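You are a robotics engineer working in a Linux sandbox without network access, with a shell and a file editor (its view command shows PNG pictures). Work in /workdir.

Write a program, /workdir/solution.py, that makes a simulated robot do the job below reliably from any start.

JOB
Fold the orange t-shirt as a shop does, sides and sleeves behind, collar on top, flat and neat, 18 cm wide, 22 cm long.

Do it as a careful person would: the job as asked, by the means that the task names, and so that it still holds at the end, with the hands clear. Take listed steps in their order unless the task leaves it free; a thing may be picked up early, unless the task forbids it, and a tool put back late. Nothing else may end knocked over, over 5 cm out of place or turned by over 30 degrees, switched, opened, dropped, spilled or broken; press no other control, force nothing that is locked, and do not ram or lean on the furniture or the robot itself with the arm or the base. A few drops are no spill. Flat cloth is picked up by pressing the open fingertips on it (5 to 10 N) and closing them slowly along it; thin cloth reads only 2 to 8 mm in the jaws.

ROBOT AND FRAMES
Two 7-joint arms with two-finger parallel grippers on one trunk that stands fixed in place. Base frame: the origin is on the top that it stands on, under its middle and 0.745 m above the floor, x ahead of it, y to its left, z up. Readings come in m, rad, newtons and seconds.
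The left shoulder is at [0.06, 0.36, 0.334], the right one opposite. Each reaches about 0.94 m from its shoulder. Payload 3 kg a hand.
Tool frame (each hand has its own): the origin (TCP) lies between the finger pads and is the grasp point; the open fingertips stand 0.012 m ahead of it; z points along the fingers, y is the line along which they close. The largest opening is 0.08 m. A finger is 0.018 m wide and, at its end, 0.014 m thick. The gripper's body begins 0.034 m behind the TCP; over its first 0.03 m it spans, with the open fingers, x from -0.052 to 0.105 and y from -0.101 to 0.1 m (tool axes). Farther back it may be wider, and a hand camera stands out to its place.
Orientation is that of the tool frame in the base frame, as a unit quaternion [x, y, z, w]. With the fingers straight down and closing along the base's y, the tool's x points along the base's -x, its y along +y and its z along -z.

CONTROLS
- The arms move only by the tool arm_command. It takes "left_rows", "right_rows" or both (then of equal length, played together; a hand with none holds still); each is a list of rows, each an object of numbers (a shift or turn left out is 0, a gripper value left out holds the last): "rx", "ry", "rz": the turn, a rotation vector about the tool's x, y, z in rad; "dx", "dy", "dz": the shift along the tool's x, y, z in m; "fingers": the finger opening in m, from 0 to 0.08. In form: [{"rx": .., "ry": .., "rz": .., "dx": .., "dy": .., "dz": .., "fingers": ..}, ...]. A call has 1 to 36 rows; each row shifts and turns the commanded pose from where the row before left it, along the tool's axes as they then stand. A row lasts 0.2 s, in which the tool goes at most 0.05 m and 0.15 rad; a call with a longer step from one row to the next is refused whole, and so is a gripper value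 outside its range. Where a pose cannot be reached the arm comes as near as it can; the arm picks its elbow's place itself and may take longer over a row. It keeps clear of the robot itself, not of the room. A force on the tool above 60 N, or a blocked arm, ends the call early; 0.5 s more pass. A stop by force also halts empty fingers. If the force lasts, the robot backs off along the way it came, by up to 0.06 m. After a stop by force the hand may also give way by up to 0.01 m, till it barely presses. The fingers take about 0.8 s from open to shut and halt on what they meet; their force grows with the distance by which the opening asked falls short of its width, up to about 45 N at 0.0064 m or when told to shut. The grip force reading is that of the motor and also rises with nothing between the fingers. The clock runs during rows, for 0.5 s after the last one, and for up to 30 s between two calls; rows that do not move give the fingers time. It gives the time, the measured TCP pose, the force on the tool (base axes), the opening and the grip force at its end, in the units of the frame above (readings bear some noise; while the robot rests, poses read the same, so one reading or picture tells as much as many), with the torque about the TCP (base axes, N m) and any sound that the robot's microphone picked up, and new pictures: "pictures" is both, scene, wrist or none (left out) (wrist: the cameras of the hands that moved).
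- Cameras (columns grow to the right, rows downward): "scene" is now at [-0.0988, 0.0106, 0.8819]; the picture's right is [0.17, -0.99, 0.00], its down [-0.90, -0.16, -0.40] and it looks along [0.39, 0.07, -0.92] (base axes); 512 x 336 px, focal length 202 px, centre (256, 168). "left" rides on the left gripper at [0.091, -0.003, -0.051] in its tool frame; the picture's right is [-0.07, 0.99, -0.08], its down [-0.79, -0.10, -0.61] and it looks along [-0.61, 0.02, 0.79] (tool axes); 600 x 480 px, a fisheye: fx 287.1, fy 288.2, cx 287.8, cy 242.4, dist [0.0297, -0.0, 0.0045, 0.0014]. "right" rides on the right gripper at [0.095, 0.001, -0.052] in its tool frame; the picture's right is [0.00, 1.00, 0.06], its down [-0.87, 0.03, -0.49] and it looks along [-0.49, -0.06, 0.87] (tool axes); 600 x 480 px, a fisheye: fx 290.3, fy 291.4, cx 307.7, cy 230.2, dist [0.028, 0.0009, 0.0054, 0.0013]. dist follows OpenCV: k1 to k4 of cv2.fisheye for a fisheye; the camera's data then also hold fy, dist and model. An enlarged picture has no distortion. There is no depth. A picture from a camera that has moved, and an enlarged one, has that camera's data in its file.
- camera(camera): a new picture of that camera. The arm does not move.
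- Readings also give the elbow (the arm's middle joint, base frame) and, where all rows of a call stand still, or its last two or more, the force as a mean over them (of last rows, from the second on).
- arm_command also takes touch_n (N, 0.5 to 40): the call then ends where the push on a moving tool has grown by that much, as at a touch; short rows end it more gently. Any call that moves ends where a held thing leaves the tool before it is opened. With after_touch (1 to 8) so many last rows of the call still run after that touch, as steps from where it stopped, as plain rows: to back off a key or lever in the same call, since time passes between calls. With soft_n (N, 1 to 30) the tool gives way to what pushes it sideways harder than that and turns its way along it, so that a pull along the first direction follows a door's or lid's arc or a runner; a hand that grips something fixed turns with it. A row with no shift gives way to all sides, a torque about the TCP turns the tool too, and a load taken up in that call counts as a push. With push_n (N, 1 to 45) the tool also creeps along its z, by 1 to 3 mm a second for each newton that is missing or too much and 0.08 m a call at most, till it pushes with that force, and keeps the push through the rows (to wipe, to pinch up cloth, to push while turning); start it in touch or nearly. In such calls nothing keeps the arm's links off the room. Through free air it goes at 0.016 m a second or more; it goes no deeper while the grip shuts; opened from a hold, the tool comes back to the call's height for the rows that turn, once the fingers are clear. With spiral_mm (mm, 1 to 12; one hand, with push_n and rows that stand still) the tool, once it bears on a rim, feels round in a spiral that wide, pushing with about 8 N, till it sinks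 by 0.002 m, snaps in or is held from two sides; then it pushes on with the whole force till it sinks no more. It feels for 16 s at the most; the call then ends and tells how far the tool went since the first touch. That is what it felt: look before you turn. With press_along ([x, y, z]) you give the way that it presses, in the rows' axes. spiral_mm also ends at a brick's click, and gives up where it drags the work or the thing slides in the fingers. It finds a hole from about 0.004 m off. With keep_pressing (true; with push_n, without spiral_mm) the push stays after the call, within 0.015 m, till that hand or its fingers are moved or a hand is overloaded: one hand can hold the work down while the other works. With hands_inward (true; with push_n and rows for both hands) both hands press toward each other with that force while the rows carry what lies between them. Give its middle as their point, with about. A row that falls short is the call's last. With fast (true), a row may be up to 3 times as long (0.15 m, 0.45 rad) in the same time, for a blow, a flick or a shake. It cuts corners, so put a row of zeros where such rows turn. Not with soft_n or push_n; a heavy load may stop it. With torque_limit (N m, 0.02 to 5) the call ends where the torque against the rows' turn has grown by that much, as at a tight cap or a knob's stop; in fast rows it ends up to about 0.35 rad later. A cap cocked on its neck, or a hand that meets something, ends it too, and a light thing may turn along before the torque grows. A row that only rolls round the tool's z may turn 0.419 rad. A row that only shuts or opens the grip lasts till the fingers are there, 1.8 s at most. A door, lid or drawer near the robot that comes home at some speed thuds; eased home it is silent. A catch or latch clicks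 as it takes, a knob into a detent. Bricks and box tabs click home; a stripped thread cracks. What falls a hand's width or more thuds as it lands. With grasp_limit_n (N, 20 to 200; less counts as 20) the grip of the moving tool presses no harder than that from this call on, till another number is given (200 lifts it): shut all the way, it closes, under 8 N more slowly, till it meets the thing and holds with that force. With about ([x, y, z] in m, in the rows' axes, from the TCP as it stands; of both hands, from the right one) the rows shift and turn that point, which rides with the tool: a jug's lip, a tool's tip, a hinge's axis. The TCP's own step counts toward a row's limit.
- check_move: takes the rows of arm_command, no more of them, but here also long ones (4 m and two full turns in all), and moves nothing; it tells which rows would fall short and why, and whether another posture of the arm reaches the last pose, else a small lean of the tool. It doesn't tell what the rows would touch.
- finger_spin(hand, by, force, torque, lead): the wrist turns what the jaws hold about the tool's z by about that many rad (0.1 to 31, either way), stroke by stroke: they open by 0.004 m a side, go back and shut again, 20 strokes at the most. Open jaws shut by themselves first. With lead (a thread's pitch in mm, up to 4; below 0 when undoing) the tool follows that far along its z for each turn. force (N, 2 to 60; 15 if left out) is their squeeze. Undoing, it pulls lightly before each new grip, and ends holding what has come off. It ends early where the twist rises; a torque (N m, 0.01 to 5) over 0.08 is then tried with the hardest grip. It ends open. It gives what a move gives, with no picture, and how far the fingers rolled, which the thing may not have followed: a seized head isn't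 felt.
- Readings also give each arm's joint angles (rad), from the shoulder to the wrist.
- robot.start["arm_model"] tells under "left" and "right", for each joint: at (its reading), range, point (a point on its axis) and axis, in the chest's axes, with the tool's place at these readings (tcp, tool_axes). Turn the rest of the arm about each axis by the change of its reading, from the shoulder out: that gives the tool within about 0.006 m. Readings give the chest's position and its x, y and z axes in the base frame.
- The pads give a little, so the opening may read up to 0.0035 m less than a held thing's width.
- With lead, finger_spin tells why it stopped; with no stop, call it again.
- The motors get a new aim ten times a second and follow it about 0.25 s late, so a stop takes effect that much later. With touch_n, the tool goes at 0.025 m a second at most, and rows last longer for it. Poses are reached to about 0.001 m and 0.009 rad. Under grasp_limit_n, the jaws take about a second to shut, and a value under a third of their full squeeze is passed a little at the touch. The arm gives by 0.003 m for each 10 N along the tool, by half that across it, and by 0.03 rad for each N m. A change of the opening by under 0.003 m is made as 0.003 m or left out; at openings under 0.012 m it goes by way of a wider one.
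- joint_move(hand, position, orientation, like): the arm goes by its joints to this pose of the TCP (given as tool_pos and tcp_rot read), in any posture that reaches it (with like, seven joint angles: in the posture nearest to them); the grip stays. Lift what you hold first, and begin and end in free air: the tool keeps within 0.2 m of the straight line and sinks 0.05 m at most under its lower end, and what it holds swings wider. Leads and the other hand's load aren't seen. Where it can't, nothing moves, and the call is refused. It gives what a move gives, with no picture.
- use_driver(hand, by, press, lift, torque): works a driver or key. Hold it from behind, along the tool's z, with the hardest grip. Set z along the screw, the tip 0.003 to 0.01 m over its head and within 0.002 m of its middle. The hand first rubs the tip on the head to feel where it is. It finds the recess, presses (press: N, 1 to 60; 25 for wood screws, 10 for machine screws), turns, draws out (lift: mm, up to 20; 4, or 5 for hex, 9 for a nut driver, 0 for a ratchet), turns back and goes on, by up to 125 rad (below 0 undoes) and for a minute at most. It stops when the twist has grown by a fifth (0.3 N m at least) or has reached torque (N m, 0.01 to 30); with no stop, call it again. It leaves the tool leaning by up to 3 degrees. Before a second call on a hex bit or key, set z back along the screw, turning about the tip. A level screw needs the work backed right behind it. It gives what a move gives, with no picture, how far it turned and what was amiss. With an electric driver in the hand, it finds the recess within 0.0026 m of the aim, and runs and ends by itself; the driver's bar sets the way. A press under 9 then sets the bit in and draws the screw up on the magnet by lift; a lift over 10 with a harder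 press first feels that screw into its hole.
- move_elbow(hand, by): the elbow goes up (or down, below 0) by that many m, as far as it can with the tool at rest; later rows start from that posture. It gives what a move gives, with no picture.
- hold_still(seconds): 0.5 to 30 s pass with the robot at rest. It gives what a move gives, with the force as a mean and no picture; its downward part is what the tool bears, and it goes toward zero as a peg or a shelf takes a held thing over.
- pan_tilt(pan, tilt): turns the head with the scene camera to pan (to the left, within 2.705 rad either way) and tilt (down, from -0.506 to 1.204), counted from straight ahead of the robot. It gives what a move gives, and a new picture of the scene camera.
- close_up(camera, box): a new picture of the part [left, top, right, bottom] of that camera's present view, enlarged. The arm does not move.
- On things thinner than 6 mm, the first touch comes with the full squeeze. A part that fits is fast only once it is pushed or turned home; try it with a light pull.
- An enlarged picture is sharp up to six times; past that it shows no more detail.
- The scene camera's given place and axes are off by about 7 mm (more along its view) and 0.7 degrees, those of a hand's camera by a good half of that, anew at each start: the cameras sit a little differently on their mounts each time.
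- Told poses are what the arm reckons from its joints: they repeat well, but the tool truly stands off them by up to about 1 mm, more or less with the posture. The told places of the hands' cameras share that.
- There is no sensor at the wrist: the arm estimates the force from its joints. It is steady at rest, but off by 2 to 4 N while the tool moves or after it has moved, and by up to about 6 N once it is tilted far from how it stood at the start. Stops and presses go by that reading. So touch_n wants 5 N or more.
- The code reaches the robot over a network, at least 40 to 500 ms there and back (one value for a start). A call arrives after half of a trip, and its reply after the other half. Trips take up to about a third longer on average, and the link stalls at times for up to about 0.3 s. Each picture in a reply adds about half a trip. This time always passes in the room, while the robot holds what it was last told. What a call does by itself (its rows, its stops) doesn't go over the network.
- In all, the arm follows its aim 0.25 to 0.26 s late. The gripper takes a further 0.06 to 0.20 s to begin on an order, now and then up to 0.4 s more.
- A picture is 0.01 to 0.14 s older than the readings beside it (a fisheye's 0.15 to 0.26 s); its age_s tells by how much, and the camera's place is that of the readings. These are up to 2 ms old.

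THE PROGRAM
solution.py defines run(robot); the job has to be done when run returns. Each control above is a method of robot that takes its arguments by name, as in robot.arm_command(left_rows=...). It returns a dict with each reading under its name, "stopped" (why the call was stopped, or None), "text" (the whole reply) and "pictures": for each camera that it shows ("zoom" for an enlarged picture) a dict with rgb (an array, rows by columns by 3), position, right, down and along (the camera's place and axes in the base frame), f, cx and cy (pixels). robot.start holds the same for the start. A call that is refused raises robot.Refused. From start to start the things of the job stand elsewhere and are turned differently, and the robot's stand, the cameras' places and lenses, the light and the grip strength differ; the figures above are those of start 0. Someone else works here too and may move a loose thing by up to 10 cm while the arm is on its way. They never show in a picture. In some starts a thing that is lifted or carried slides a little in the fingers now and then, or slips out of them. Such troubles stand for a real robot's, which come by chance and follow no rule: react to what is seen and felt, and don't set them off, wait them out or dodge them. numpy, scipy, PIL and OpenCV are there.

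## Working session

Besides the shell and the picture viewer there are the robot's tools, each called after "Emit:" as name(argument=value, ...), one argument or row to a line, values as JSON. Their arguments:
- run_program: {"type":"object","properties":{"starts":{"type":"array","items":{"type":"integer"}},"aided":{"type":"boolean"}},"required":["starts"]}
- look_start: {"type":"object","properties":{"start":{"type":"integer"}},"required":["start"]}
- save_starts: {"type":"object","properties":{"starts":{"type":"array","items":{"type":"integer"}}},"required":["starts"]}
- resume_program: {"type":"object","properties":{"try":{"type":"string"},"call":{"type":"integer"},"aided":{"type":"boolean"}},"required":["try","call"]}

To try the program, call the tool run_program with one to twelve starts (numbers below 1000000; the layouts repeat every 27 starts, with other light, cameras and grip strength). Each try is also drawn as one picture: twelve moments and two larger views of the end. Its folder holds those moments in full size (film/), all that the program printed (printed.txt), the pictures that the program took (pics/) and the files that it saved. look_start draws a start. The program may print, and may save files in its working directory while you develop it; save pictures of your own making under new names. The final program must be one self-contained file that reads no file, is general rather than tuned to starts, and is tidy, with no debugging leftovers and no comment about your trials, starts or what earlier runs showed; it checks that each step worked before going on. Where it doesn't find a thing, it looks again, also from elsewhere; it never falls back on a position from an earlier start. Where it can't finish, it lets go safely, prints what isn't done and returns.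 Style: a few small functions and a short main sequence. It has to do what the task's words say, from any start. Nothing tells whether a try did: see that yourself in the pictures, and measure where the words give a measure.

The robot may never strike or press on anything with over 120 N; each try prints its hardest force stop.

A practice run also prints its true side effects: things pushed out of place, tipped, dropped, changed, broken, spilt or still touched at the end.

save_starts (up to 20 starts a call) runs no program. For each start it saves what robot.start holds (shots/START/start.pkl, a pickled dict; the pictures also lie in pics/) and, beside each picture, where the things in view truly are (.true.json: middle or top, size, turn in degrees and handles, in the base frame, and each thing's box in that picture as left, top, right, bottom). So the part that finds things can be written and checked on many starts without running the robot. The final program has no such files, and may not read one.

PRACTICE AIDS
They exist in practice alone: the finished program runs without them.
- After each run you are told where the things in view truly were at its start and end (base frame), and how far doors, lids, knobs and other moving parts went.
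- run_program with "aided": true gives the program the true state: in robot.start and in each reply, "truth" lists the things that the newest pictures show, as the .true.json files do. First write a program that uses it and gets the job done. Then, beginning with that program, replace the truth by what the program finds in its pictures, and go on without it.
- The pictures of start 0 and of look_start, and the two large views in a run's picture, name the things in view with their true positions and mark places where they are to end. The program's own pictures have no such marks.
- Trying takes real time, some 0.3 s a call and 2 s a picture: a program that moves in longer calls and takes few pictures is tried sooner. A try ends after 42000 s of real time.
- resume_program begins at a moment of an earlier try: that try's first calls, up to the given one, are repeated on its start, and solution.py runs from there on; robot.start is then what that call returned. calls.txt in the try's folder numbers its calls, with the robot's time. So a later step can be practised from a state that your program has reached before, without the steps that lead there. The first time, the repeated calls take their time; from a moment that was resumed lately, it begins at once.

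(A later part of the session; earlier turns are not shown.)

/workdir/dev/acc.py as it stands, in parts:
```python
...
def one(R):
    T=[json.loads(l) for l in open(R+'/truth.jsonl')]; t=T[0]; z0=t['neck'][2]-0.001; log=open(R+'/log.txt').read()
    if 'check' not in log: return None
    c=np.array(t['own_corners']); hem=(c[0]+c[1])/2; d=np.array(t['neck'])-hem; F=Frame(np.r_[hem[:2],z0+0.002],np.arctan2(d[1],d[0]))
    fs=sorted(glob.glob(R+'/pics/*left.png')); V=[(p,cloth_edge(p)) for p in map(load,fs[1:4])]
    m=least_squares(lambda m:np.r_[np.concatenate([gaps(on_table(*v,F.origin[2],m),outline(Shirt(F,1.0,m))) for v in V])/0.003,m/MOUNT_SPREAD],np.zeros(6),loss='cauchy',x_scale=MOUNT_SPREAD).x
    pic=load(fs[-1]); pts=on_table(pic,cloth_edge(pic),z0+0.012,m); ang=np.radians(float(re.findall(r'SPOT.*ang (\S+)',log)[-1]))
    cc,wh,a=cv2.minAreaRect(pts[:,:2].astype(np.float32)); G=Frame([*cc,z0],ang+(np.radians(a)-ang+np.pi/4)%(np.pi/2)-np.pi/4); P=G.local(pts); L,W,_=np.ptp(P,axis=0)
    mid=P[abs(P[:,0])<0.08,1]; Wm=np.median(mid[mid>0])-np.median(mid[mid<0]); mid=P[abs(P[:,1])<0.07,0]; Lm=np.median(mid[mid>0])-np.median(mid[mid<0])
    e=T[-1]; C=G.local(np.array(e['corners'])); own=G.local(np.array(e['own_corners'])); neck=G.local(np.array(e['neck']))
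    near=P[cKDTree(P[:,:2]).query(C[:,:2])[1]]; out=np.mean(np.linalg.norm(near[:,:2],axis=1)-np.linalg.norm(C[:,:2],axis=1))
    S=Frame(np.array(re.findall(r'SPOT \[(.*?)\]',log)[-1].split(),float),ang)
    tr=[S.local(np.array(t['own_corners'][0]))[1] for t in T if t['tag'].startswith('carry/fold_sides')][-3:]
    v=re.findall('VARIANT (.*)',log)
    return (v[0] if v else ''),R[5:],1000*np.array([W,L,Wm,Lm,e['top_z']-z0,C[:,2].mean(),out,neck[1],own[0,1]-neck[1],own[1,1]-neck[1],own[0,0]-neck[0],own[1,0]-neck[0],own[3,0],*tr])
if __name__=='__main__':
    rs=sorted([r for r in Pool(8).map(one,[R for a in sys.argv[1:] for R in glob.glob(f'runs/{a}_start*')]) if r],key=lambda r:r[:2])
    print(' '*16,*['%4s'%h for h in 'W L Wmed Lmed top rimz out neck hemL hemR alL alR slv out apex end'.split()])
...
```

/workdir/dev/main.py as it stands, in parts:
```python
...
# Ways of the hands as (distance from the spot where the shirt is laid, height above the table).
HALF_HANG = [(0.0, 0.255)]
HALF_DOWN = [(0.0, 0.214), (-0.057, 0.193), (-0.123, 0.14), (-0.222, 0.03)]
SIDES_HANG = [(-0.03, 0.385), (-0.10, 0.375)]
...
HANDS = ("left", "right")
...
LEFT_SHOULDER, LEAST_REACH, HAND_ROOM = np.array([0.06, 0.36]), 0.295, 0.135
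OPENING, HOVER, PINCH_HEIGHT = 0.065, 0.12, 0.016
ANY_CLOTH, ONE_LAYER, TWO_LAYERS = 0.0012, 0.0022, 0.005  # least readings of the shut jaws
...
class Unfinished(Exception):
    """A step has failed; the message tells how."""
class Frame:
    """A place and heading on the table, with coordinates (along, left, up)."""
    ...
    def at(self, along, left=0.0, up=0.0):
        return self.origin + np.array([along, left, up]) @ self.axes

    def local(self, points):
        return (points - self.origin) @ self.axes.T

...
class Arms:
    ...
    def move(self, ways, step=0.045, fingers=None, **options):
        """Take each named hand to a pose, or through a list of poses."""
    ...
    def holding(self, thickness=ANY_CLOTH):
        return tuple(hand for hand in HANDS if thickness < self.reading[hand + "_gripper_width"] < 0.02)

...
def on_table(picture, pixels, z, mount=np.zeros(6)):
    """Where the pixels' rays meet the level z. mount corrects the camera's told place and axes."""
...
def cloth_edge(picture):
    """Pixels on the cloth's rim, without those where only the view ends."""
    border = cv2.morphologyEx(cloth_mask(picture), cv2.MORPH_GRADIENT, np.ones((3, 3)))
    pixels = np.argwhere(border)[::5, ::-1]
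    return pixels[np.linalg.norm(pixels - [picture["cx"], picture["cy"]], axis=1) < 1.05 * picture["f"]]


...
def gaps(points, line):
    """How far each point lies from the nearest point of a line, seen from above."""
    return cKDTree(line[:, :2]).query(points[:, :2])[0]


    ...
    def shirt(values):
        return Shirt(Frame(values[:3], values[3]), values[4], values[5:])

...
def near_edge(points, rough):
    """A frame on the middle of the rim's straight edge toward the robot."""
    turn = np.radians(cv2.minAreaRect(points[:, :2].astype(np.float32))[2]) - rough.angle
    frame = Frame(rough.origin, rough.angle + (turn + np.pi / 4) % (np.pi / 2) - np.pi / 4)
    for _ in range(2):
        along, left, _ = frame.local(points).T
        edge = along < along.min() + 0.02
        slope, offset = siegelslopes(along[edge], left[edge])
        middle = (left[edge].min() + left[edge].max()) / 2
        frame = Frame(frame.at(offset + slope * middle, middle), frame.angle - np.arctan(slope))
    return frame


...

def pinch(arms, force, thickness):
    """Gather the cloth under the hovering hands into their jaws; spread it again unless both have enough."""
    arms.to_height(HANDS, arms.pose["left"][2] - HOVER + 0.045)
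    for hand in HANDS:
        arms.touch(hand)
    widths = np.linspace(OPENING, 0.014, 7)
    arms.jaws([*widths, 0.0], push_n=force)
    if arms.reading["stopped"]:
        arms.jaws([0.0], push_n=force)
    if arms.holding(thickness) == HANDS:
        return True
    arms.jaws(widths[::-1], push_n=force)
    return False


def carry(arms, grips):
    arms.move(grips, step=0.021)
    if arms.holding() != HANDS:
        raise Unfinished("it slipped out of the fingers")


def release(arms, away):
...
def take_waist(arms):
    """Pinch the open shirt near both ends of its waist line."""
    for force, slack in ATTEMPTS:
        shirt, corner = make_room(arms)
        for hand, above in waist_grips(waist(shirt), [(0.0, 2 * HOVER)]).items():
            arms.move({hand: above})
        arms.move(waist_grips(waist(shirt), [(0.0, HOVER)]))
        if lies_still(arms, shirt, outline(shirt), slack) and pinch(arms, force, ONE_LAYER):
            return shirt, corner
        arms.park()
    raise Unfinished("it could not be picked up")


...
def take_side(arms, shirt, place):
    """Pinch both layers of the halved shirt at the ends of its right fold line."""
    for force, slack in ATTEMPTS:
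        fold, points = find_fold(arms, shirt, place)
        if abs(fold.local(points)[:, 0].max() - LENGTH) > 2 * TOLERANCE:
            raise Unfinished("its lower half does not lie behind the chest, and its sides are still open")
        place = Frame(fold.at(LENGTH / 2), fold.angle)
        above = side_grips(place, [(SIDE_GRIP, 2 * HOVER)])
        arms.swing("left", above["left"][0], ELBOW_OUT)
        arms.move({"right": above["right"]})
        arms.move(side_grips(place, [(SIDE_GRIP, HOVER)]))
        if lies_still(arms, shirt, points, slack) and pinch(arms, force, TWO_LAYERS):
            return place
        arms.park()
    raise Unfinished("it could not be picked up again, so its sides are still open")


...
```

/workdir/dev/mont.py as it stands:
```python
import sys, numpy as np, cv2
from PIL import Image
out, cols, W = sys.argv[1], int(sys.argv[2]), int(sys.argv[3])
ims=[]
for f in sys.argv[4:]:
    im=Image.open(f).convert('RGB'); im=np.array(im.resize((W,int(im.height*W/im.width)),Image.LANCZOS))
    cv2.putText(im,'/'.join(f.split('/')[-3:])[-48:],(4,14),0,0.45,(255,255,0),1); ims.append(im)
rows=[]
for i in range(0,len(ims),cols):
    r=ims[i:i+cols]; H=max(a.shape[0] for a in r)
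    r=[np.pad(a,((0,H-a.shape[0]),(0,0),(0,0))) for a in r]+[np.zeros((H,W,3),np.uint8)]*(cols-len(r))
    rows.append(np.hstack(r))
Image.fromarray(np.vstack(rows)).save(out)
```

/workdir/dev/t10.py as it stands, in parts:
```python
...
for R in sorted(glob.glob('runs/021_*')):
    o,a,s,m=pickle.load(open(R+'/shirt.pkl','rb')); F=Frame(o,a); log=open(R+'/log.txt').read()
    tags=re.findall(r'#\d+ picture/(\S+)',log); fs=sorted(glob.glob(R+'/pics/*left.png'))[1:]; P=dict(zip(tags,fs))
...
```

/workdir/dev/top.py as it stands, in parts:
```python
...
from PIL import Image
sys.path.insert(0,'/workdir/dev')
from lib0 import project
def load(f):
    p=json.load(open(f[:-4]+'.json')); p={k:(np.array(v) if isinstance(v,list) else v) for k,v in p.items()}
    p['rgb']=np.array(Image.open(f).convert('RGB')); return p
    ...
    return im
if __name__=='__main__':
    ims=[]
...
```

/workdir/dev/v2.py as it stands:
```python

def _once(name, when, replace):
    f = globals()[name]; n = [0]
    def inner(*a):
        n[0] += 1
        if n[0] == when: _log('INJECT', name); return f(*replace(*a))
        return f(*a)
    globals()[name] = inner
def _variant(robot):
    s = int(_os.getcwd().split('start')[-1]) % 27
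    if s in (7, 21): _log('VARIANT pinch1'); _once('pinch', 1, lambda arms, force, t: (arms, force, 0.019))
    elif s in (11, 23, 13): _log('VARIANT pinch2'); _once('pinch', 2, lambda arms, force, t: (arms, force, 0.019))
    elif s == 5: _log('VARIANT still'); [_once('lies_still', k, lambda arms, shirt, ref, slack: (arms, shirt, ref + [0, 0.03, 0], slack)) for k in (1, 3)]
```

```bash
cd /workdir && grep -n -B2 -A28 'def measure' dev/main_021.py; cat > dev/midl.py <<'EOF'
import sys,glob,re,pickle,os; sys.path.insert(0,'/workdir/dev')
from top import *
from main import *
from multiprocessing import Pool
def data(R):
    try:
        log=open(R+'/log.txt').read(); o,a,s,m=pickle.load(open(R+'/shirt.pkl','rb'))
        fs=sorted(glob.glob(R+'/pics/*.png')); k=[i for i,f in enumerate(fs) if 'zoom' in f][0]; pic=load(fs[k+1])
        sp=re.findall(r'SPOT \[(.*?)\] ang (\S+)',log)[0]; S=Frame(np.array(sp[0].split(),float),np.radians(float(sp[1])))
        T=[json.loads(l) for l in open(R+'/truth.jsonl')]
        n=int(re.search(r'#(\d+)[^\n]*\n(?:     [^\n]*\n)*MEASURE',log).group(1)); t=[t for t in T if t['n']<=n][-1]
        return R,on_table(pic,cloth_edge(pic),o[2]+0.006,m),Frame(S.at(-0.13),S.angle),t
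    except Exception as e: print(R,repr(e))
if __name__=='__main__':
    D=[d for d in Pool(8).map(data,[R for a in sys.argv[1:] for R in sorted(glob.glob(f'runs/{a}_start*'))]) if d]
    pickle.dump(D,open('dev/mid.pkl','wb')); print(len(D))
EOF
OMP_NUM_THREADS=1 python dev/midl.py 017 018 019 021 022
```

```text
292-
293-
294:def measure(arms, shirt, near, height):
295-    """Look down on the folded cloth: a frame on the middle of its near edge, and its rim in that frame."""
296-    arms.move({"left": near.pose(0.03, 0.0, 0.33, 0.0, (0.2, 0.0))})
297-    points = rim(arms, shirt, height)
298-    if len(points) < 50:
299-        raise Unfinished("the shirt is out of sight")
300-    turn = np.radians(cv2.minAreaRect(points[:, :2].astype(np.float32))[2]) - near.angle
301-    frame = Frame(near.origin, near.angle + (turn + np.pi / 4) % (np.pi / 2) - np.pi / 4)
302-    for _ in range(2):
303-        along, left, _ = frame.local(points).T
304-        edge = along < along.min() + 0.02
305-        slope, offset = siegelslopes(along[edge], left[edge])
306-        middle = (left[edge].min() + left[edge].max()) / 2
307-        frame = Frame(frame.at(offset + slope * middle, middle), frame.angle - np.arctan(slope))
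308-    return frame, points
309-
310-
311-# ---------------------------------------------------------------- folding
312-
313-def waist(shirt):
314-    """A frame on the line at which the open shirt is folded in half."""
315-    return Frame(shirt.frame.at(WAIST * shirt.scale), shirt.frame.angle)
316-
317-
318-def waist_grips(frame, way, lean=0.0):
319-    """Poses with the hands side by side, near both ends of the fold across the shirt."""
320-    return {hand: [frame.pose(along, side * WAIST_GRIP, up, -side * np.pi / 2, (-lean * along / LENGTH, 0.0))
321-                   for along, up in way] for hand, side in zip(HANDS, (1, -1))}
322-
runs/017_start13 FileNotFoundError(2, 'No such file or directory')
runs/017_start17 FileNotFoundError(2, 'No such file or directory')
48
```

```bash
cd /workdir && cat > dev/midt.py <<'EOF'
import sys,pickle,time; sys.path.insert(0,'/workdir/dev')
from main import *
D=pickle.load(open('dev/mid.pkl','rb'))
def mirror(points, rough, cap=0.006):
    f=near_edge(points,rough); P=f.local(points)
    m=min(P[:,1].mean()+np.linspace(-0.03,0.03,61),key=lambda m: np.minimum(gaps(P*[1,-1,1]+[0,2*m,0],P),cap).mean())
    return Frame(f.at(0,m),f.angle)
def slices(points,rough):
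    f=near_edge(points,rough); al,le,_=f.local(points).T
    mids=[(le[s].min()+le[s].max())/2 for a in np.arange(0.0,0.2,0.01) if (s:=abs(al-a)<0.007).any()]
    return Frame(f.at(0,np.median(mids)),f.angle)
def far(points,rough):
    f=near_edge(points,rough); al,le,_=f.local(points).T
    s=al>0.155
    return Frame(f.at(0,(le[s].min()+le[s].max())/2),f.angle)
def area(points,rough):
    f=near_edge(points,rough); al,le,_=f.local(points).T
    return Frame(f.at(0,(le.min()+le.max())/2),f.angle)
E=[]
for R,P,pl,t in D:
    own=np.array(t['own_corners']); row=[]
    for fn in (near_edge,mirror,lambda p,r:mirror(p,r,0.012),slices,far,area):
        f=fn(P,pl); row.append(1000*pl.local(f.at(0.11))[1])
    row+=[1000*pl.local(np.array(t['neck']))[1],1000*pl.local(own[:2].mean(0))[1],1000*pl.local(np.array(t['middle']))[1],np.degrees(f.angle-pl.angle)]
    E.append(row); print('%-18s'%R[5:],*['%6.1f'%x for x in row])
E=np.array(E); print('old mirror mirror12 slices far ext | neck hem mid ang'); print(E.mean(0).round(1)); print(E.std(0).round(1)); print((E-E[:,8:9]).std(0).round(1), np.abs(E-E[:,8:9]).max(0).round(1))
EOF
OMP_NUM_THREADS=1 python dev/midt.py
```

```text
Traceback (most recent call last):
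  File "/workdir/dev/midt.py", line 24, in <module>
    row+=[1000*pl.local(np.array(t['neck']))[1],1000*pl.local(own[:2].mean(0))[1],1000*pl.local(np.array(t['middle']))[1],np.degrees(f.angle-pl.angle)]
                                                                                                         ~^^^^^^^^^^
KeyError: 'middle'
```

```bash
cd /workdir && tail -1 runs/022_start9630/truth.jsonl
```

```text
{"n": 61, "tag": "_zoom/_run_code/_run_module_as_main", "name": "orange t-shirt", "centre": [0.435, 0.18, 0.008], "corners": [[0.483, 0.308, 0.001], [0.314, 0.186, 0.008], [0.392, 0.065, 0.01], [0.56, 0.172, 0.005]], "top_z": 0.036, "own_corners": [[0.534, 0.218, -0.005], [0.533, 0.217, -0.002], [0.412, 0.214, 0.005], [0.437, 0.161, -0.006]], "lies_open": 0.24, "neck": [0.514, 0.245, 0.011]}
```

```bash
cd /workdir && sed -i "s/t\['middle'\]/t['centre']/" dev/midt.py && OMP_NUM_THREADS=1 python dev/midt.py
```

```text
018_start0           -0.1   -5.1   -5.1   -4.8   -7.5   -6.6    5.8   -2.0    1.5   -0.1
018_start1           -2.1   -0.2   -0.2   -0.3    1.7   -2.1    1.5    1.4    0.1    1.1
018_start10          -0.8   -1.5   -1.5   -2.0    0.1   -2.3    1.1   -0.7   -0.2   -0.7
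018_start12          -3.4   -0.5   -0.5   -1.2   -3.3    1.1   -1.7   -0.1   -0.6   -0.4
018_start13          -1.3   -2.5   -5.5   -5.8   -2.0   -6.0    4.2   -5.9   -1.8    1.0
018_start16          -1.6   -1.3   -1.3    0.3    0.4   -0.4    3.4   -0.8    0.1    0.4
018_start18          -0.7    0.7   -0.3    0.0    2.4    0.1    3.8    0.8    1.4    0.1
018_start2           -3.1    5.0    2.0   -1.4    1.7    4.9    5.5    5.5    2.1   -1.1
018_start25           0.5    0.7    0.7    0.2    1.5    1.7    0.1   -1.4   -0.9   -0.3
018_start26           0.3    1.2    1.2    0.6    1.1    0.7    3.4   -5.1    0.4    0.4
018_start6            2.0    2.7    2.7    2.7    0.5    9.4    6.0    1.7    3.7    0.1
018_start8            3.0    1.9   -0.1   -0.2    0.3   -5.7    3.2    4.4    2.0    1.0
019_start1           -0.2   -0.6   -0.6   -1.1   -1.8    0.0    0.8   -1.2   -0.4   -0.1
019_start10          -3.7    0.1   -1.9   -3.4    1.1   -6.4   -6.7    3.5   -1.9    0.3
019_start11           3.6    4.0    4.0    4.5    4.4    5.5    4.6   10.8    4.2    1.4
019_start12          -2.1   -4.8   -1.8   -2.6    1.4   -6.9   -6.3   -0.4   -0.8   -1.1
019_start14          -0.2   -1.2   -1.2   -0.8   -5.7    1.9   -0.3   -1.2   -0.5   -0.8
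019_start15           4.1    0.6    1.6    0.9    4.7   -3.7   -0.1   10.0    1.8    1.0
019_start17           0.9    0.9    0.9    0.6   -0.0    0.5   -0.3   10.3    0.9    0.4
019_start18          -0.7   -0.7   -0.7   -0.2    0.1    0.4    1.6   -0.7    0.5   -0.9
019_start26           3.1    9.1    2.1    1.1   12.1   -5.4    4.5    7.5    3.0    1.2
019_start3           -0.0    2.3    3.3    2.1    6.3    1.0   -1.5    8.0    1.5    0.1
019_start5            1.2    1.8    1.8    3.7    8.4    0.9    1.5   12.2    2.9    0.0
019_start6            0.2    3.1    3.1    3.1    1.9    3.1    3.3    2.0    2.2   -0.2
021_start2700         1.8   -2.4   -1.4   -1.4   -0.7   -1.5   -3.8   -3.6   -2.6    0.0
021_start2892        -1.0   -0.9   -0.9   -1.1   -1.2   -1.5   -5.3   -0.6   -1.4   -0.8
021_start3082         1.1    2.1    2.1    0.9    7.3   -5.4    4.4    7.5    4.6    1.6
021_start3274         0.2   -0.8   -0.8   -1.1   -1.5   -2.0   -0.2    2.5    0.9   -0.4
021_start3465         1.0    1.4    1.4    2.0    2.1    0.4   -2.5   -2.4   -1.6   -0.2
021_start3658         1.7    1.1    1.1    2.0    0.8    3.1    4.1    1.0    1.7   -0.1
021_start3853         3.1    2.1    2.1    1.3    1.4    1.1    3.3    2.4    0.7    0.8
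021_start4043         0.3    0.1   -0.9   -1.9   -1.0   -6.7    1.2    1.0   -0.6    1.8
021_start4233         0.5   -0.0   -0.0    0.6   -1.3    0.2   -1.7    1.1   -0.9    0.1
021_start4423         0.3    4.5    3.5    2.6    7.3    0.7   -6.3   -0.8   -0.9    0.4
021_start4613        -0.2   -0.4   -0.4    0.5   -2.0    3.2    2.4    1.2    0.6   -0.2
021_start4803         1.5   -1.3   -1.3   -0.1    0.2   -1.4   -0.2   -1.0   -1.3    0.5
022_start10195       -2.0   -1.5   -1.5   -3.1  -13.9   -1.4    5.9   -1.0   -1.5   -0.3
022_start8107        -0.3    3.7    1.7    0.8    8.9   -2.9   -0.4    6.2    0.3    0.9
022_start8310         2.2    2.6    2.6    2.7   -1.8    6.7   -7.9    2.8    0.2   -0.9
022_start8489         0.4    3.4    0.4   -0.1    3.1   -2.2   -6.6   18.6   -1.1    0.1
022_start8690       -17.2    0.5    0.5    0.9    8.2   -0.2   -9.2   -3.5   -4.3    0.7
022_start8869       -16.2    0.1    0.1    0.8    6.6   -8.0   -4.2    4.2   -1.0    1.3
022_start9050         5.4    2.7    2.7    2.7    6.2    1.1    5.0    6.6    3.4    1.7
022_start9236         1.4    0.3    0.3    1.1    1.7   -0.2   -8.2   -1.7   -3.0   -0.4
022_start9429         3.2    1.3    1.3    2.2    3.1    1.7   -0.3    2.8    2.7   -0.9
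022_start9630       -13.1    0.1    0.1   -0.8    6.0   -5.7   -5.8    2.0   -2.3    1.2
022_start9827         3.7    4.2    4.2    4.2    8.5    2.8   -7.3   10.1    0.2    1.0
022_start9998         0.0    2.3    2.3    2.2    4.9    3.3   -0.3    7.5    2.3    0.1
old mirror mirror12 slices far ext | neck hem mid ang
[-0.5  0.9  0.5  0.3  1.7 -0.6 -0.1  2.5  0.3  0.2]
[4.3 2.5 2.  2.1 4.5 3.8 4.3 4.9 1.9 0.8]
[3.7 2.3 2.  2.1 4.5 3.7 3.3 4.2 0.  2. ] [15.2  6.5  6.5  6.3 12.6  9.9  8.1 19.6  0.   5. ]
```

```bash
cd /workdir && grep -n 'pinch(\|^WAIST\|^SIDES\|^HALF\|OPENING\|ATTEMPTS' dev/main_021.py; python dev/sm.py 021 | grep start | cut -c1-150; python dev/sm.py 019 | grep start | cut -c1-150;  OMP_NUM_THREADS=1 python dev/acc.py 021; python dev/mont.py dev/m2.png 4 450 runs/021_start*/measure1.png
```

```text
22:WAIST, WAIST_GRIP, SIDE_GRIP = 0.226, 0.14, -0.078
25:HALF_DOWN = [(0.0, 0.225), (-0.06, 0.203), (-0.13, 0.147), (-0.235, 0.03)]
26:SIDES_OUT = [(-0.10, 0.325), (0.115, 0.155), (0.135, 0.148)]
27:SIDES_APEX = [(0.092, 0.178)]
28:SIDES_BACK = [(-0.005, 0.079), (-0.038, 0.056), (-0.06, 0.037)]
35:OPENING, WIDE_OPENING = 0.04, 0.065
153:        self.to_height(HANDS, 0.3, fingers=OPENING)
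272:            arms.move({"left": middle.pose(along, 0.0, up, turn)}, fingers=OPENING)
357:def pinch(arms, opening, force, thickness):
395:        if lies_still(arms, shirt, edge) and pinch(arms, OPENING, force, ONE_LAYER):
398:        arms.command(dict.fromkeys(HANDS, [{"fingers": OPENING}]))
426:        if lies_still(arms, shirt, points) and pinch(arms, WIDE_OPENING, force, TWO_LAYERS):
428:        arms.command(dict.fromkeys(HANDS, [{"fingers": WIDE_OPENING}]))
468:        arms.command(dict.fromkeys(HANDS, [{"fingers": OPENING}]))
476:        arms.move({"right": PARKED["right"]}, fingers=OPENING)
start2700 pinch ['3.7/4.4', '7.5/7.5'] end ['7.1/7.1'] half ['232'] said ['19.5', '23.3'] []
start2892 pinch ['3.9/4.4', '7.5/8.1'] end ['7.3/7.8'] half ['227'] said ['18.2', '22.4'] []
start3082 pinch ['4.9/4.7', '6.8/7.8'] end ['6.5/7.8'] half ['219'] said ['17.6', '21.6'] []
start3274 pinch ['3.1/4.4', '7.5/7.5'] end ['7.1/7.1'] half ['222'] said ['18.8', '22.5'] []
start3465 pinch ['5.2/4.4', '7.2/7.2'] end ['6.8/7.2'] half ['224'] said ['18.3', '22.4'] []
start3658 pinch ['3.4/3.0', '6.5/6.8'] end ['6.1/6.5'] half ['225'] said ['19.3', '22.5'] []
start3853 pinch ['3.9/4.2', '6.2/7.0'] end ['6.0/7.0'] half ['229'] said ['17.7', '22.2'] []
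start4043 pinch ['6.0/5.0', '7.3/7.6'] end ['6.8/7.4'] half ['220'] said ['18.7', '22.0'] []
start4233 pinch ['3.5/4.6', '6.8/6.8'] end ['6.6/6.8'] half ['225'] said ['18.4', '22.1'] []
start4423 pinch ['5.0/4.6', '8.4/8.1'] end ['7.6/7.8'] half ['225'] said ['18.9', '22.7'] []
start4613 pinch ['3.7/3.7', '7.1/7.1'] end ['6.8/7.1'] half ['225'] said ['19.5', '22.6'] []
start4803 pinch ['4.8/4.8', '8.8/8.2'] end ['8.2/7.8'] half ['223'] said ['19.5', '22.6'] []
start1 pinch ['4.0/4.2', '7.1/6.7'] end ['6.9/6.5'] half ['228'] said ['17.8', '22.7'] []
start3 pinch ['3.6/4.8', '3.1/4.8'] end ['3.1/4.8'] half ['219'] said ['20.5', '23.7'] ['it does not have the size asked for.']
start5 pinch ['4.1/3.3', '6.5/7.3'] end ['6.2/7.0'] half ['218'] said ['18.3', '22.2'] []
start6 pinch ['2.9/2.7', '6.3/6.9'] end ['6.1/6.7'] half ['218'] said ['17.5', '22.0'] []
start10 pinch ['3.4/4.2', '6.8/8.0'] end ['6.5/8.0'] half ['215'] said ['17.9', '21.9'] []
start11 pinch ['3.5/5.2', '6.7/6.4'] end ['6.6/6.1'] half ['222'] said ['18.0', '22.0'] []
start12 pinch ['4.5/5.3', '7.0/7.5'] end ['6.7/7.3'] half ['217'] said ['18.4', '21.8'] []
start14 pinch ['4.5/4.3', '6.6/7.5'] end ['6.0/7.3'] half ['222'] said ['18.3', '22.2'] []
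start15 pinch ['4.6/5.4', '7.3/7.3'] end ['7.0/7.0'] half ['223'] said ['18.1', '22.6'] []
start17 pinch ['3.7/4.8', '7.1/7.1'] end ['6.8/6.8'] half ['223'] said ['18.0', '22.9'] []
start18 pinch ['4.3/3.0', '6.5/6.5'] end ['6.3/6.3'] half ['230'] said ['18.7', '23.3'] []
start26 pinch ['4.1/4.1', '6.9/7.8'] end ['6.4/7.1'] half ['218'] said ['19.4', '22.6'] []
                    W    L Wmed Lmed  top rimz  out neck hemL hemR  alL  alR  slv  out apex  end
021_start2700     195  233  185  219   26   12    1   -9   16    4  -13   -9    9   15   14   -0
021_start2892     189  234  183  222   27   12    1   -6    1   -5  -19   -2    7    1   -3  -11
021_start3082     182  223  177  212   26   13   -0   -1   -5   -7  -13   -5   19   -7   -7  -17
021_start3274     193  231  188  218   28   14    0   -3    5   -5  -20   -3    6    4   -0  -11
021_start3465     190  232  184  221   26   12    0   -2    5   -4  -17   -6    6   11    6   -8
021_start3658     197  231  190  220   34   16   -0    2    1  -11  -19   -8    4    7    2   -6
021_start3853     181  228  174  216   34   10    0    3  -18   -1  -30   -7  -37   -9  -11  -24
021_start4043     191  226  179  214   29   12    1   -8  -11    2  -26   -6   -4   -7   -8  -22
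021_start4233     189  228  185  216   25   15    1   -3    3   -5  -18   -3    8   -1   -1  -15
021_start4423     193  230  186  210   26   14   -1   -6    6    2  -15   -4   10   10    3   -9
021_start4613     201  233  189  220   28   15   -0   -5    5  -10  -25   -5   -8   11    6   -6
021_start4803     200  232  195  218   32   12   -0   -5   12   -0  -20  -12    8    6    2   -1
  mean            192  230  185  217   28   13    0   -4    2   -3  -20   -6    2    3    0  -11 
```

View /workdir/dev/m2.png

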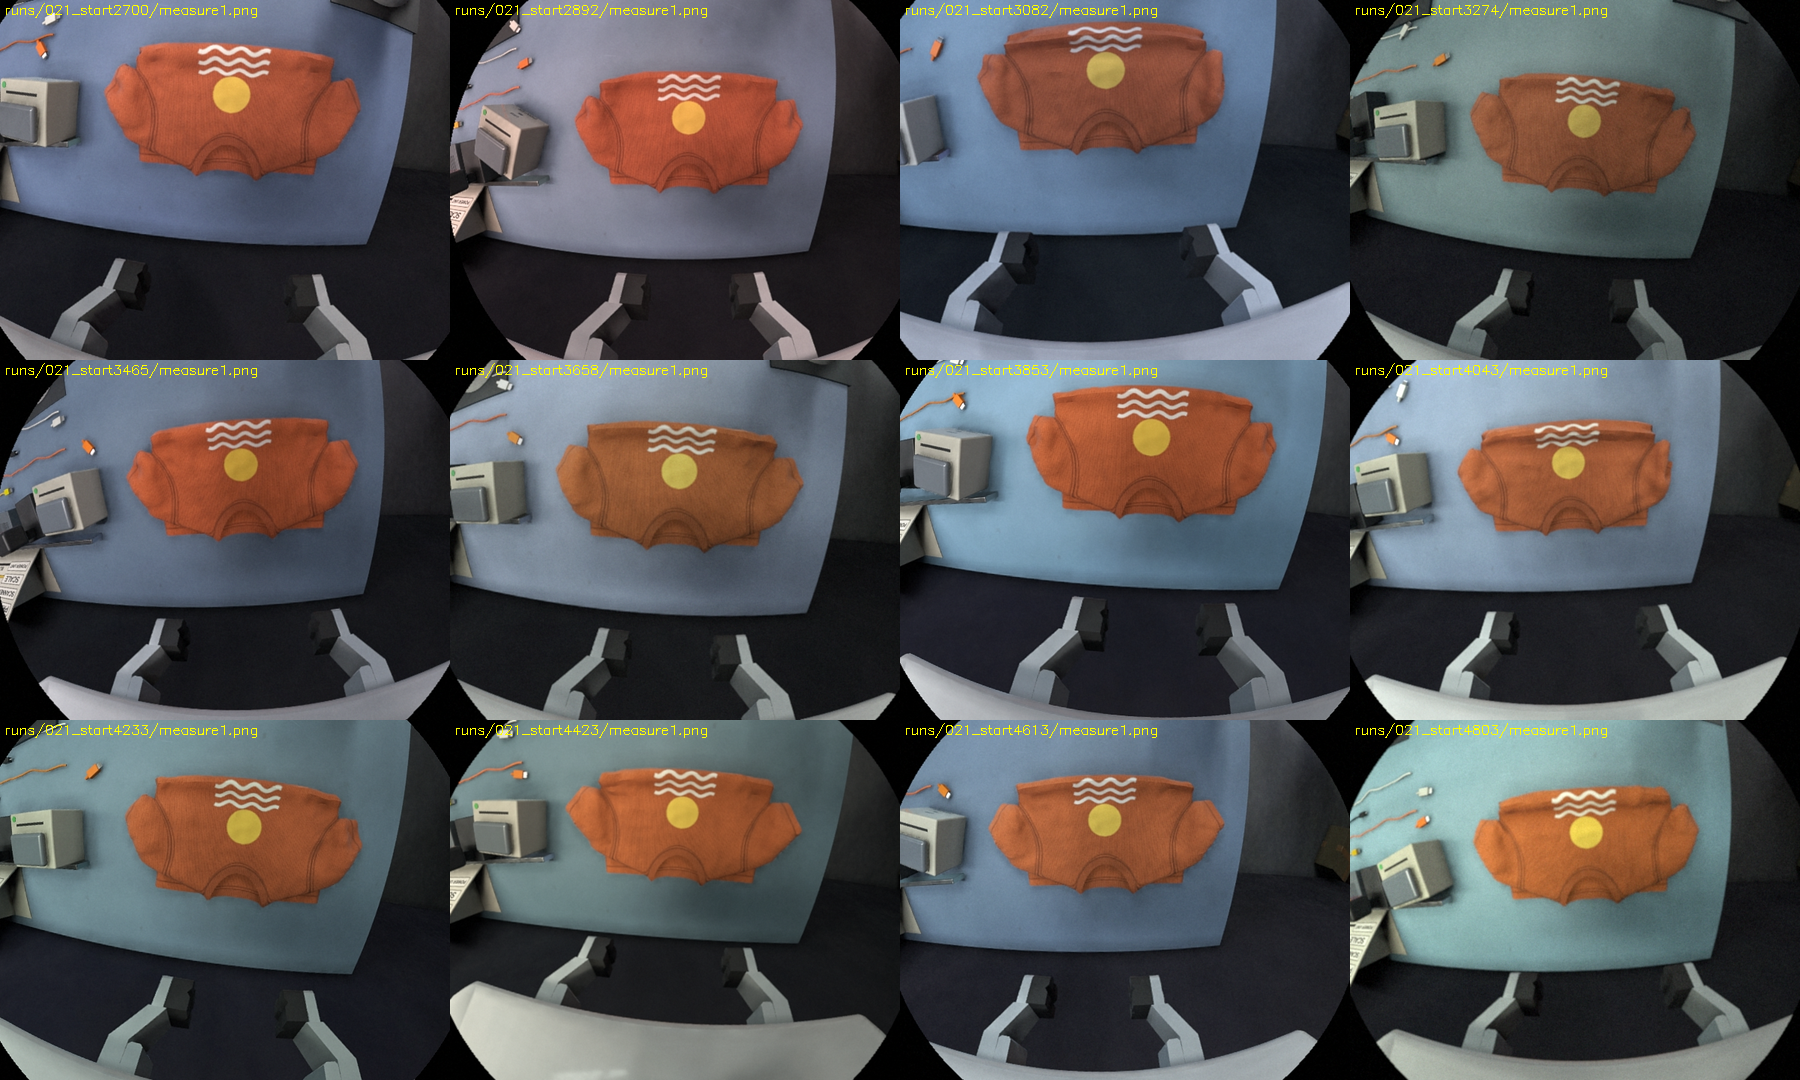

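```bash
cd /workdir && cp dev/main.py dev/main_022.py && sed -n 355,415p dev/main_021.py
```

```text
def pinch(arms, opening, force, thickness):
    """Gather the cloth under both hands into their jaws, and tell whether both have enough of it."""
    arms.to_height(HANDS, arms.pose["left"][2] - 0.075, fingers=opening)
    for hand in HANDS:
        arms.touch(hand)
    rows = [{}] + [{"fingers": width} for width in [*np.arange(0.014, opening - 0.005, 0.0085)[::-1].tolist(), 0.0]]
    arms.command(dict.fromkeys(HANDS, rows), push_n=force)
    if arms.reading["stopped"]:
        arms.command(dict.fromkeys(HANDS, rows[-1:]))
    return all(arms.holds(hand, thickness) for hand in HANDS)


def carry(arms, grips, step=0.021):
    arms.move(grips, step)
    if arms.reading["stopped"] or not all(map(arms.holds, HANDS)):
        raise Unfinished("the cloth slipped out of the fingers")


def release(arms, away):
    """Open the jaws and draw them off the fold, toward its outside."""
    arms.command(dict.fromkeys(HANDS, [{"fingers": 0.028}, {}]))
    arms.move({hand: arms.pose[hand] + np.r_[0.01 * away[:2], 0.05, 0, 0, 0] for hand in HANDS}, step=0.02)
    arms.park()


def take_waist(arms):
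    """Pinch the open shirt near both ends of its waist line."""
    force = 7
    for _ in range(6):
        shirt, corner = survey(arms)
        shift = shift_needed(shirt, corner)
        if shift.any():
            slide(arms, shirt, shift)
            continue
        for hand, above in waist_grips(waist(shirt), [(0.0, 0.24)]).items():
            arms.move({hand: above})
        arms.move(waist_grips(waist(shirt), [(0.0, 0.115)]))
        edge = shirt.frame.origin + shirt.scale * outline().data @ shirt.frame.axes[:2]
        if lies_still(arms, shirt, edge) and pinch(arms, OPENING, force, ONE_LAYER):
            return shirt, corner
        force = 10
        arms.command(dict.fromkeys(HANDS, [{"fingers": OPENING}]))
        arms.park()
    raise Unfinished("the open shirt could not be picked up")


def fold_in_half(arms, shirt, corner):
    """Lay the held shirt down with its lower half underneath."""
    spot = free_spot(arms, corner, (0.60, 0.07), (0.115, WAIST_GRIP + HAND_ROOM + 0.01))
    reach = np.linalg.norm(spot.at(-LENGTH, WAIST_GRIP)[:2] - LEFT_SHOULDER)
    lean = np.interp(reach - LEAST_REACH, (-0.03, 0.03), (0.3, 0.0))
    carry(arms, waist_grips(waist(shirt), [(0.055, 0.13)]))
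    carry(arms, waist_grips(spot, [(0.0, 0.265)]))
    carry(arms, waist_grips(spot, HALF_DOWN, lean))
    release(arms, -spot.axes[0])
    return Frame(spot.at(-0.13), spot.angle)


def take_side(arms, shirt, near):
```

```bash
cd /workdir && python - <<'EOF'
s=open('dev/midt.py').read()
s=s.replace("E=[]\n","""def hull(points,rough):
    f=near_edge(points,rough); m=cv2.moments(cv2.convexHull(f.local(points)[:,:2].astype(np.float32)))
    return Frame(f.at(0,m['m01']/m['m00']),f.angle)
def mean(points,rough):
    f=near_edge(points,rough); return Frame(f.at(0,f.local(points)[:,1].mean()),f.angle)
far,area=hull,mean
E=[]
""")
open('dev/midt.py','w').write(s)
EOF
OMP_NUM_THREADS=1 python dev/midt.py | tail -16
```

```text
022_start10195       -2.0   -1.5   -1.5   -3.1    1.2    2.5    5.9   -1.0   -1.5   -0.3
022_start8107        -0.3    3.7    1.7    0.8   -1.5   -6.3   -0.4    6.2    0.3    0.9
022_start8310         2.2    2.6    2.6    2.7    3.6    5.6   -7.9    2.8    0.2   -0.9
022_start8489         0.4    3.4    0.4   -0.1    3.0   -9.6   -6.6   18.6   -1.1    0.1
022_start8690       -17.2    0.5    0.5    0.9    0.2   -9.5   -9.2   -3.5   -4.3    0.7
022_start8869       -16.2    0.1    0.1    0.8   -3.2    7.1   -4.2    4.2   -1.0    1.3
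022_start9050         5.4    2.7    2.7    2.7    4.8    3.7    5.0    6.6    3.4    1.7
022_start9236         1.4    0.3    0.3    1.1   -0.5   -2.7   -8.2   -1.7   -3.0   -0.4
022_start9429         3.2    1.3    1.3    2.2    2.1    9.3   -0.3    2.8    2.7   -0.9
022_start9630       -13.1    0.1    0.1   -0.8   -1.3   -3.9   -5.8    2.0   -2.3    1.2
022_start9827         3.7    4.2    4.2    4.2    1.5   -8.8   -7.3   10.1    0.2    1.0
022_start9998         0.0    2.3    2.3    2.2    2.5    9.3   -0.3    7.5    2.3    0.1
old mirror mirror12 slices far ext | neck hem mid ang
[-0.5  0.9  0.5  0.3  0.5 -0.  -0.1  2.5  0.3  0.2]
[4.3 2.5 2.  2.1 2.5 7.7 4.3 4.9 1.9 0.8]
[3.7 2.3 2.  2.1 2.4 7.1 3.3 4.2 0.  2. ] [15.2  6.5  6.5  6.3  7.8 16.   8.1 19.6  0.   5. ]
```

```bash
cd /workdir && python - <<'EOF'
s=open('dev/main.py').read()
def rep(a,b):
    global s
    assert s.count(a)==1,(a,s.count(a)); s=s.replace(a,b)
rep("HALF_HANG = [(0.0, 0.255)]","HALF_HANG = [(0.0, 0.265)]")
rep("[(0.0, 0.214), (-0.057, 0.193), (-0.123, 0.14), (-0.222, 0.03)]","[(0.0, 0.225), (-0.06, 0.203), (-0.13, 0.147), (-0.235, 0.03)]")
rep("OPENING, HOVER, PINCH_HEIGHT = 0.065, 0.12, 0.016","OPENING, WAIST_OPENING, HOVER, PINCH_HEIGHT = 0.065, 0.04, 0.12, 0.016")
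rep('''    """A frame on the middle of the rim's straight edge toward the robot."""''','''    """A frame on the rim's straight edge toward the robot, in line with the middle of the cloth."""''')
rep('''        middle = (left[edge].min() + left[edge].max()) / 2
        frame = Frame(frame.at(offset + slope * middle, middle), frame.angle - np.arctan(slope))
    return frame
''','''        frame = Frame(frame.at(offset), frame.angle - np.arctan(slope))
    hull = cv2.moments(cv2.convexHull(frame.local(points)[:, :2].astype(np.float32)))
    return Frame(frame.at(0.0, hull["m01"] / hull["m00"]), frame.angle)
''')
rep("def pinch(arms, force, thickness):","def pinch(arms, opening, force, thickness):")
rep('''- HOVER + 0.045)
''','''- HOVER + 0.045, fingers=opening)
''')
rep("widths = np.linspace(OPENING, 0.014, 7)","widths = np.arange(opening, 0.013, -0.0085)")
rep("pinch(arms, force, ONE_LAYER)","pinch(arms, WAIST_OPENING, force, ONE_LAYER)")
rep("pinch(arms, force, TWO_LAYERS)","pinch(arms, OPENING, force, TWO_LAYERS)")
rep('''    arms.move(grips, step=0.021)
    if arms.holding() != HANDS:
        raise Unfinished("it slipped out of the fingers")
''','''    if arms.holding() != HANDS:
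        raise Unfinished("it slipped out of the fingers")
    arms.move(grips, step=0.021)
''')
open('dev/main.py','w').write(s)
v=open('dev/v2.py').read()
v=v.replace("lambda arms, force, t: (arms, force, 0.019)","lambda arms, o, force, t: (arms, o, force, 0.019)").replace("s in (7, 21)","s in (7,)").replace("s in (11, 23, 13)","s in (11,)").replace("s == 5","s == 99")
open('dev/v2.py','w').write(v)
print([(n,n%27) for n in (10807,10973,11142,11299,11481,11664,11854,12045,12235,12429,12619,12810)])
EOF
cat dev/main.py dev/wrap.py dev/v2.py > solution.py; python -c "import solution"
```

```text
[(10807, 7), (10973, 11), (11142, 18), (11299, 13), (11481, 6), (11664, 0), (11854, 1), (12045, 3), (12235, 4), (12429, 9), (12619, 10), (12810, 12)]
```

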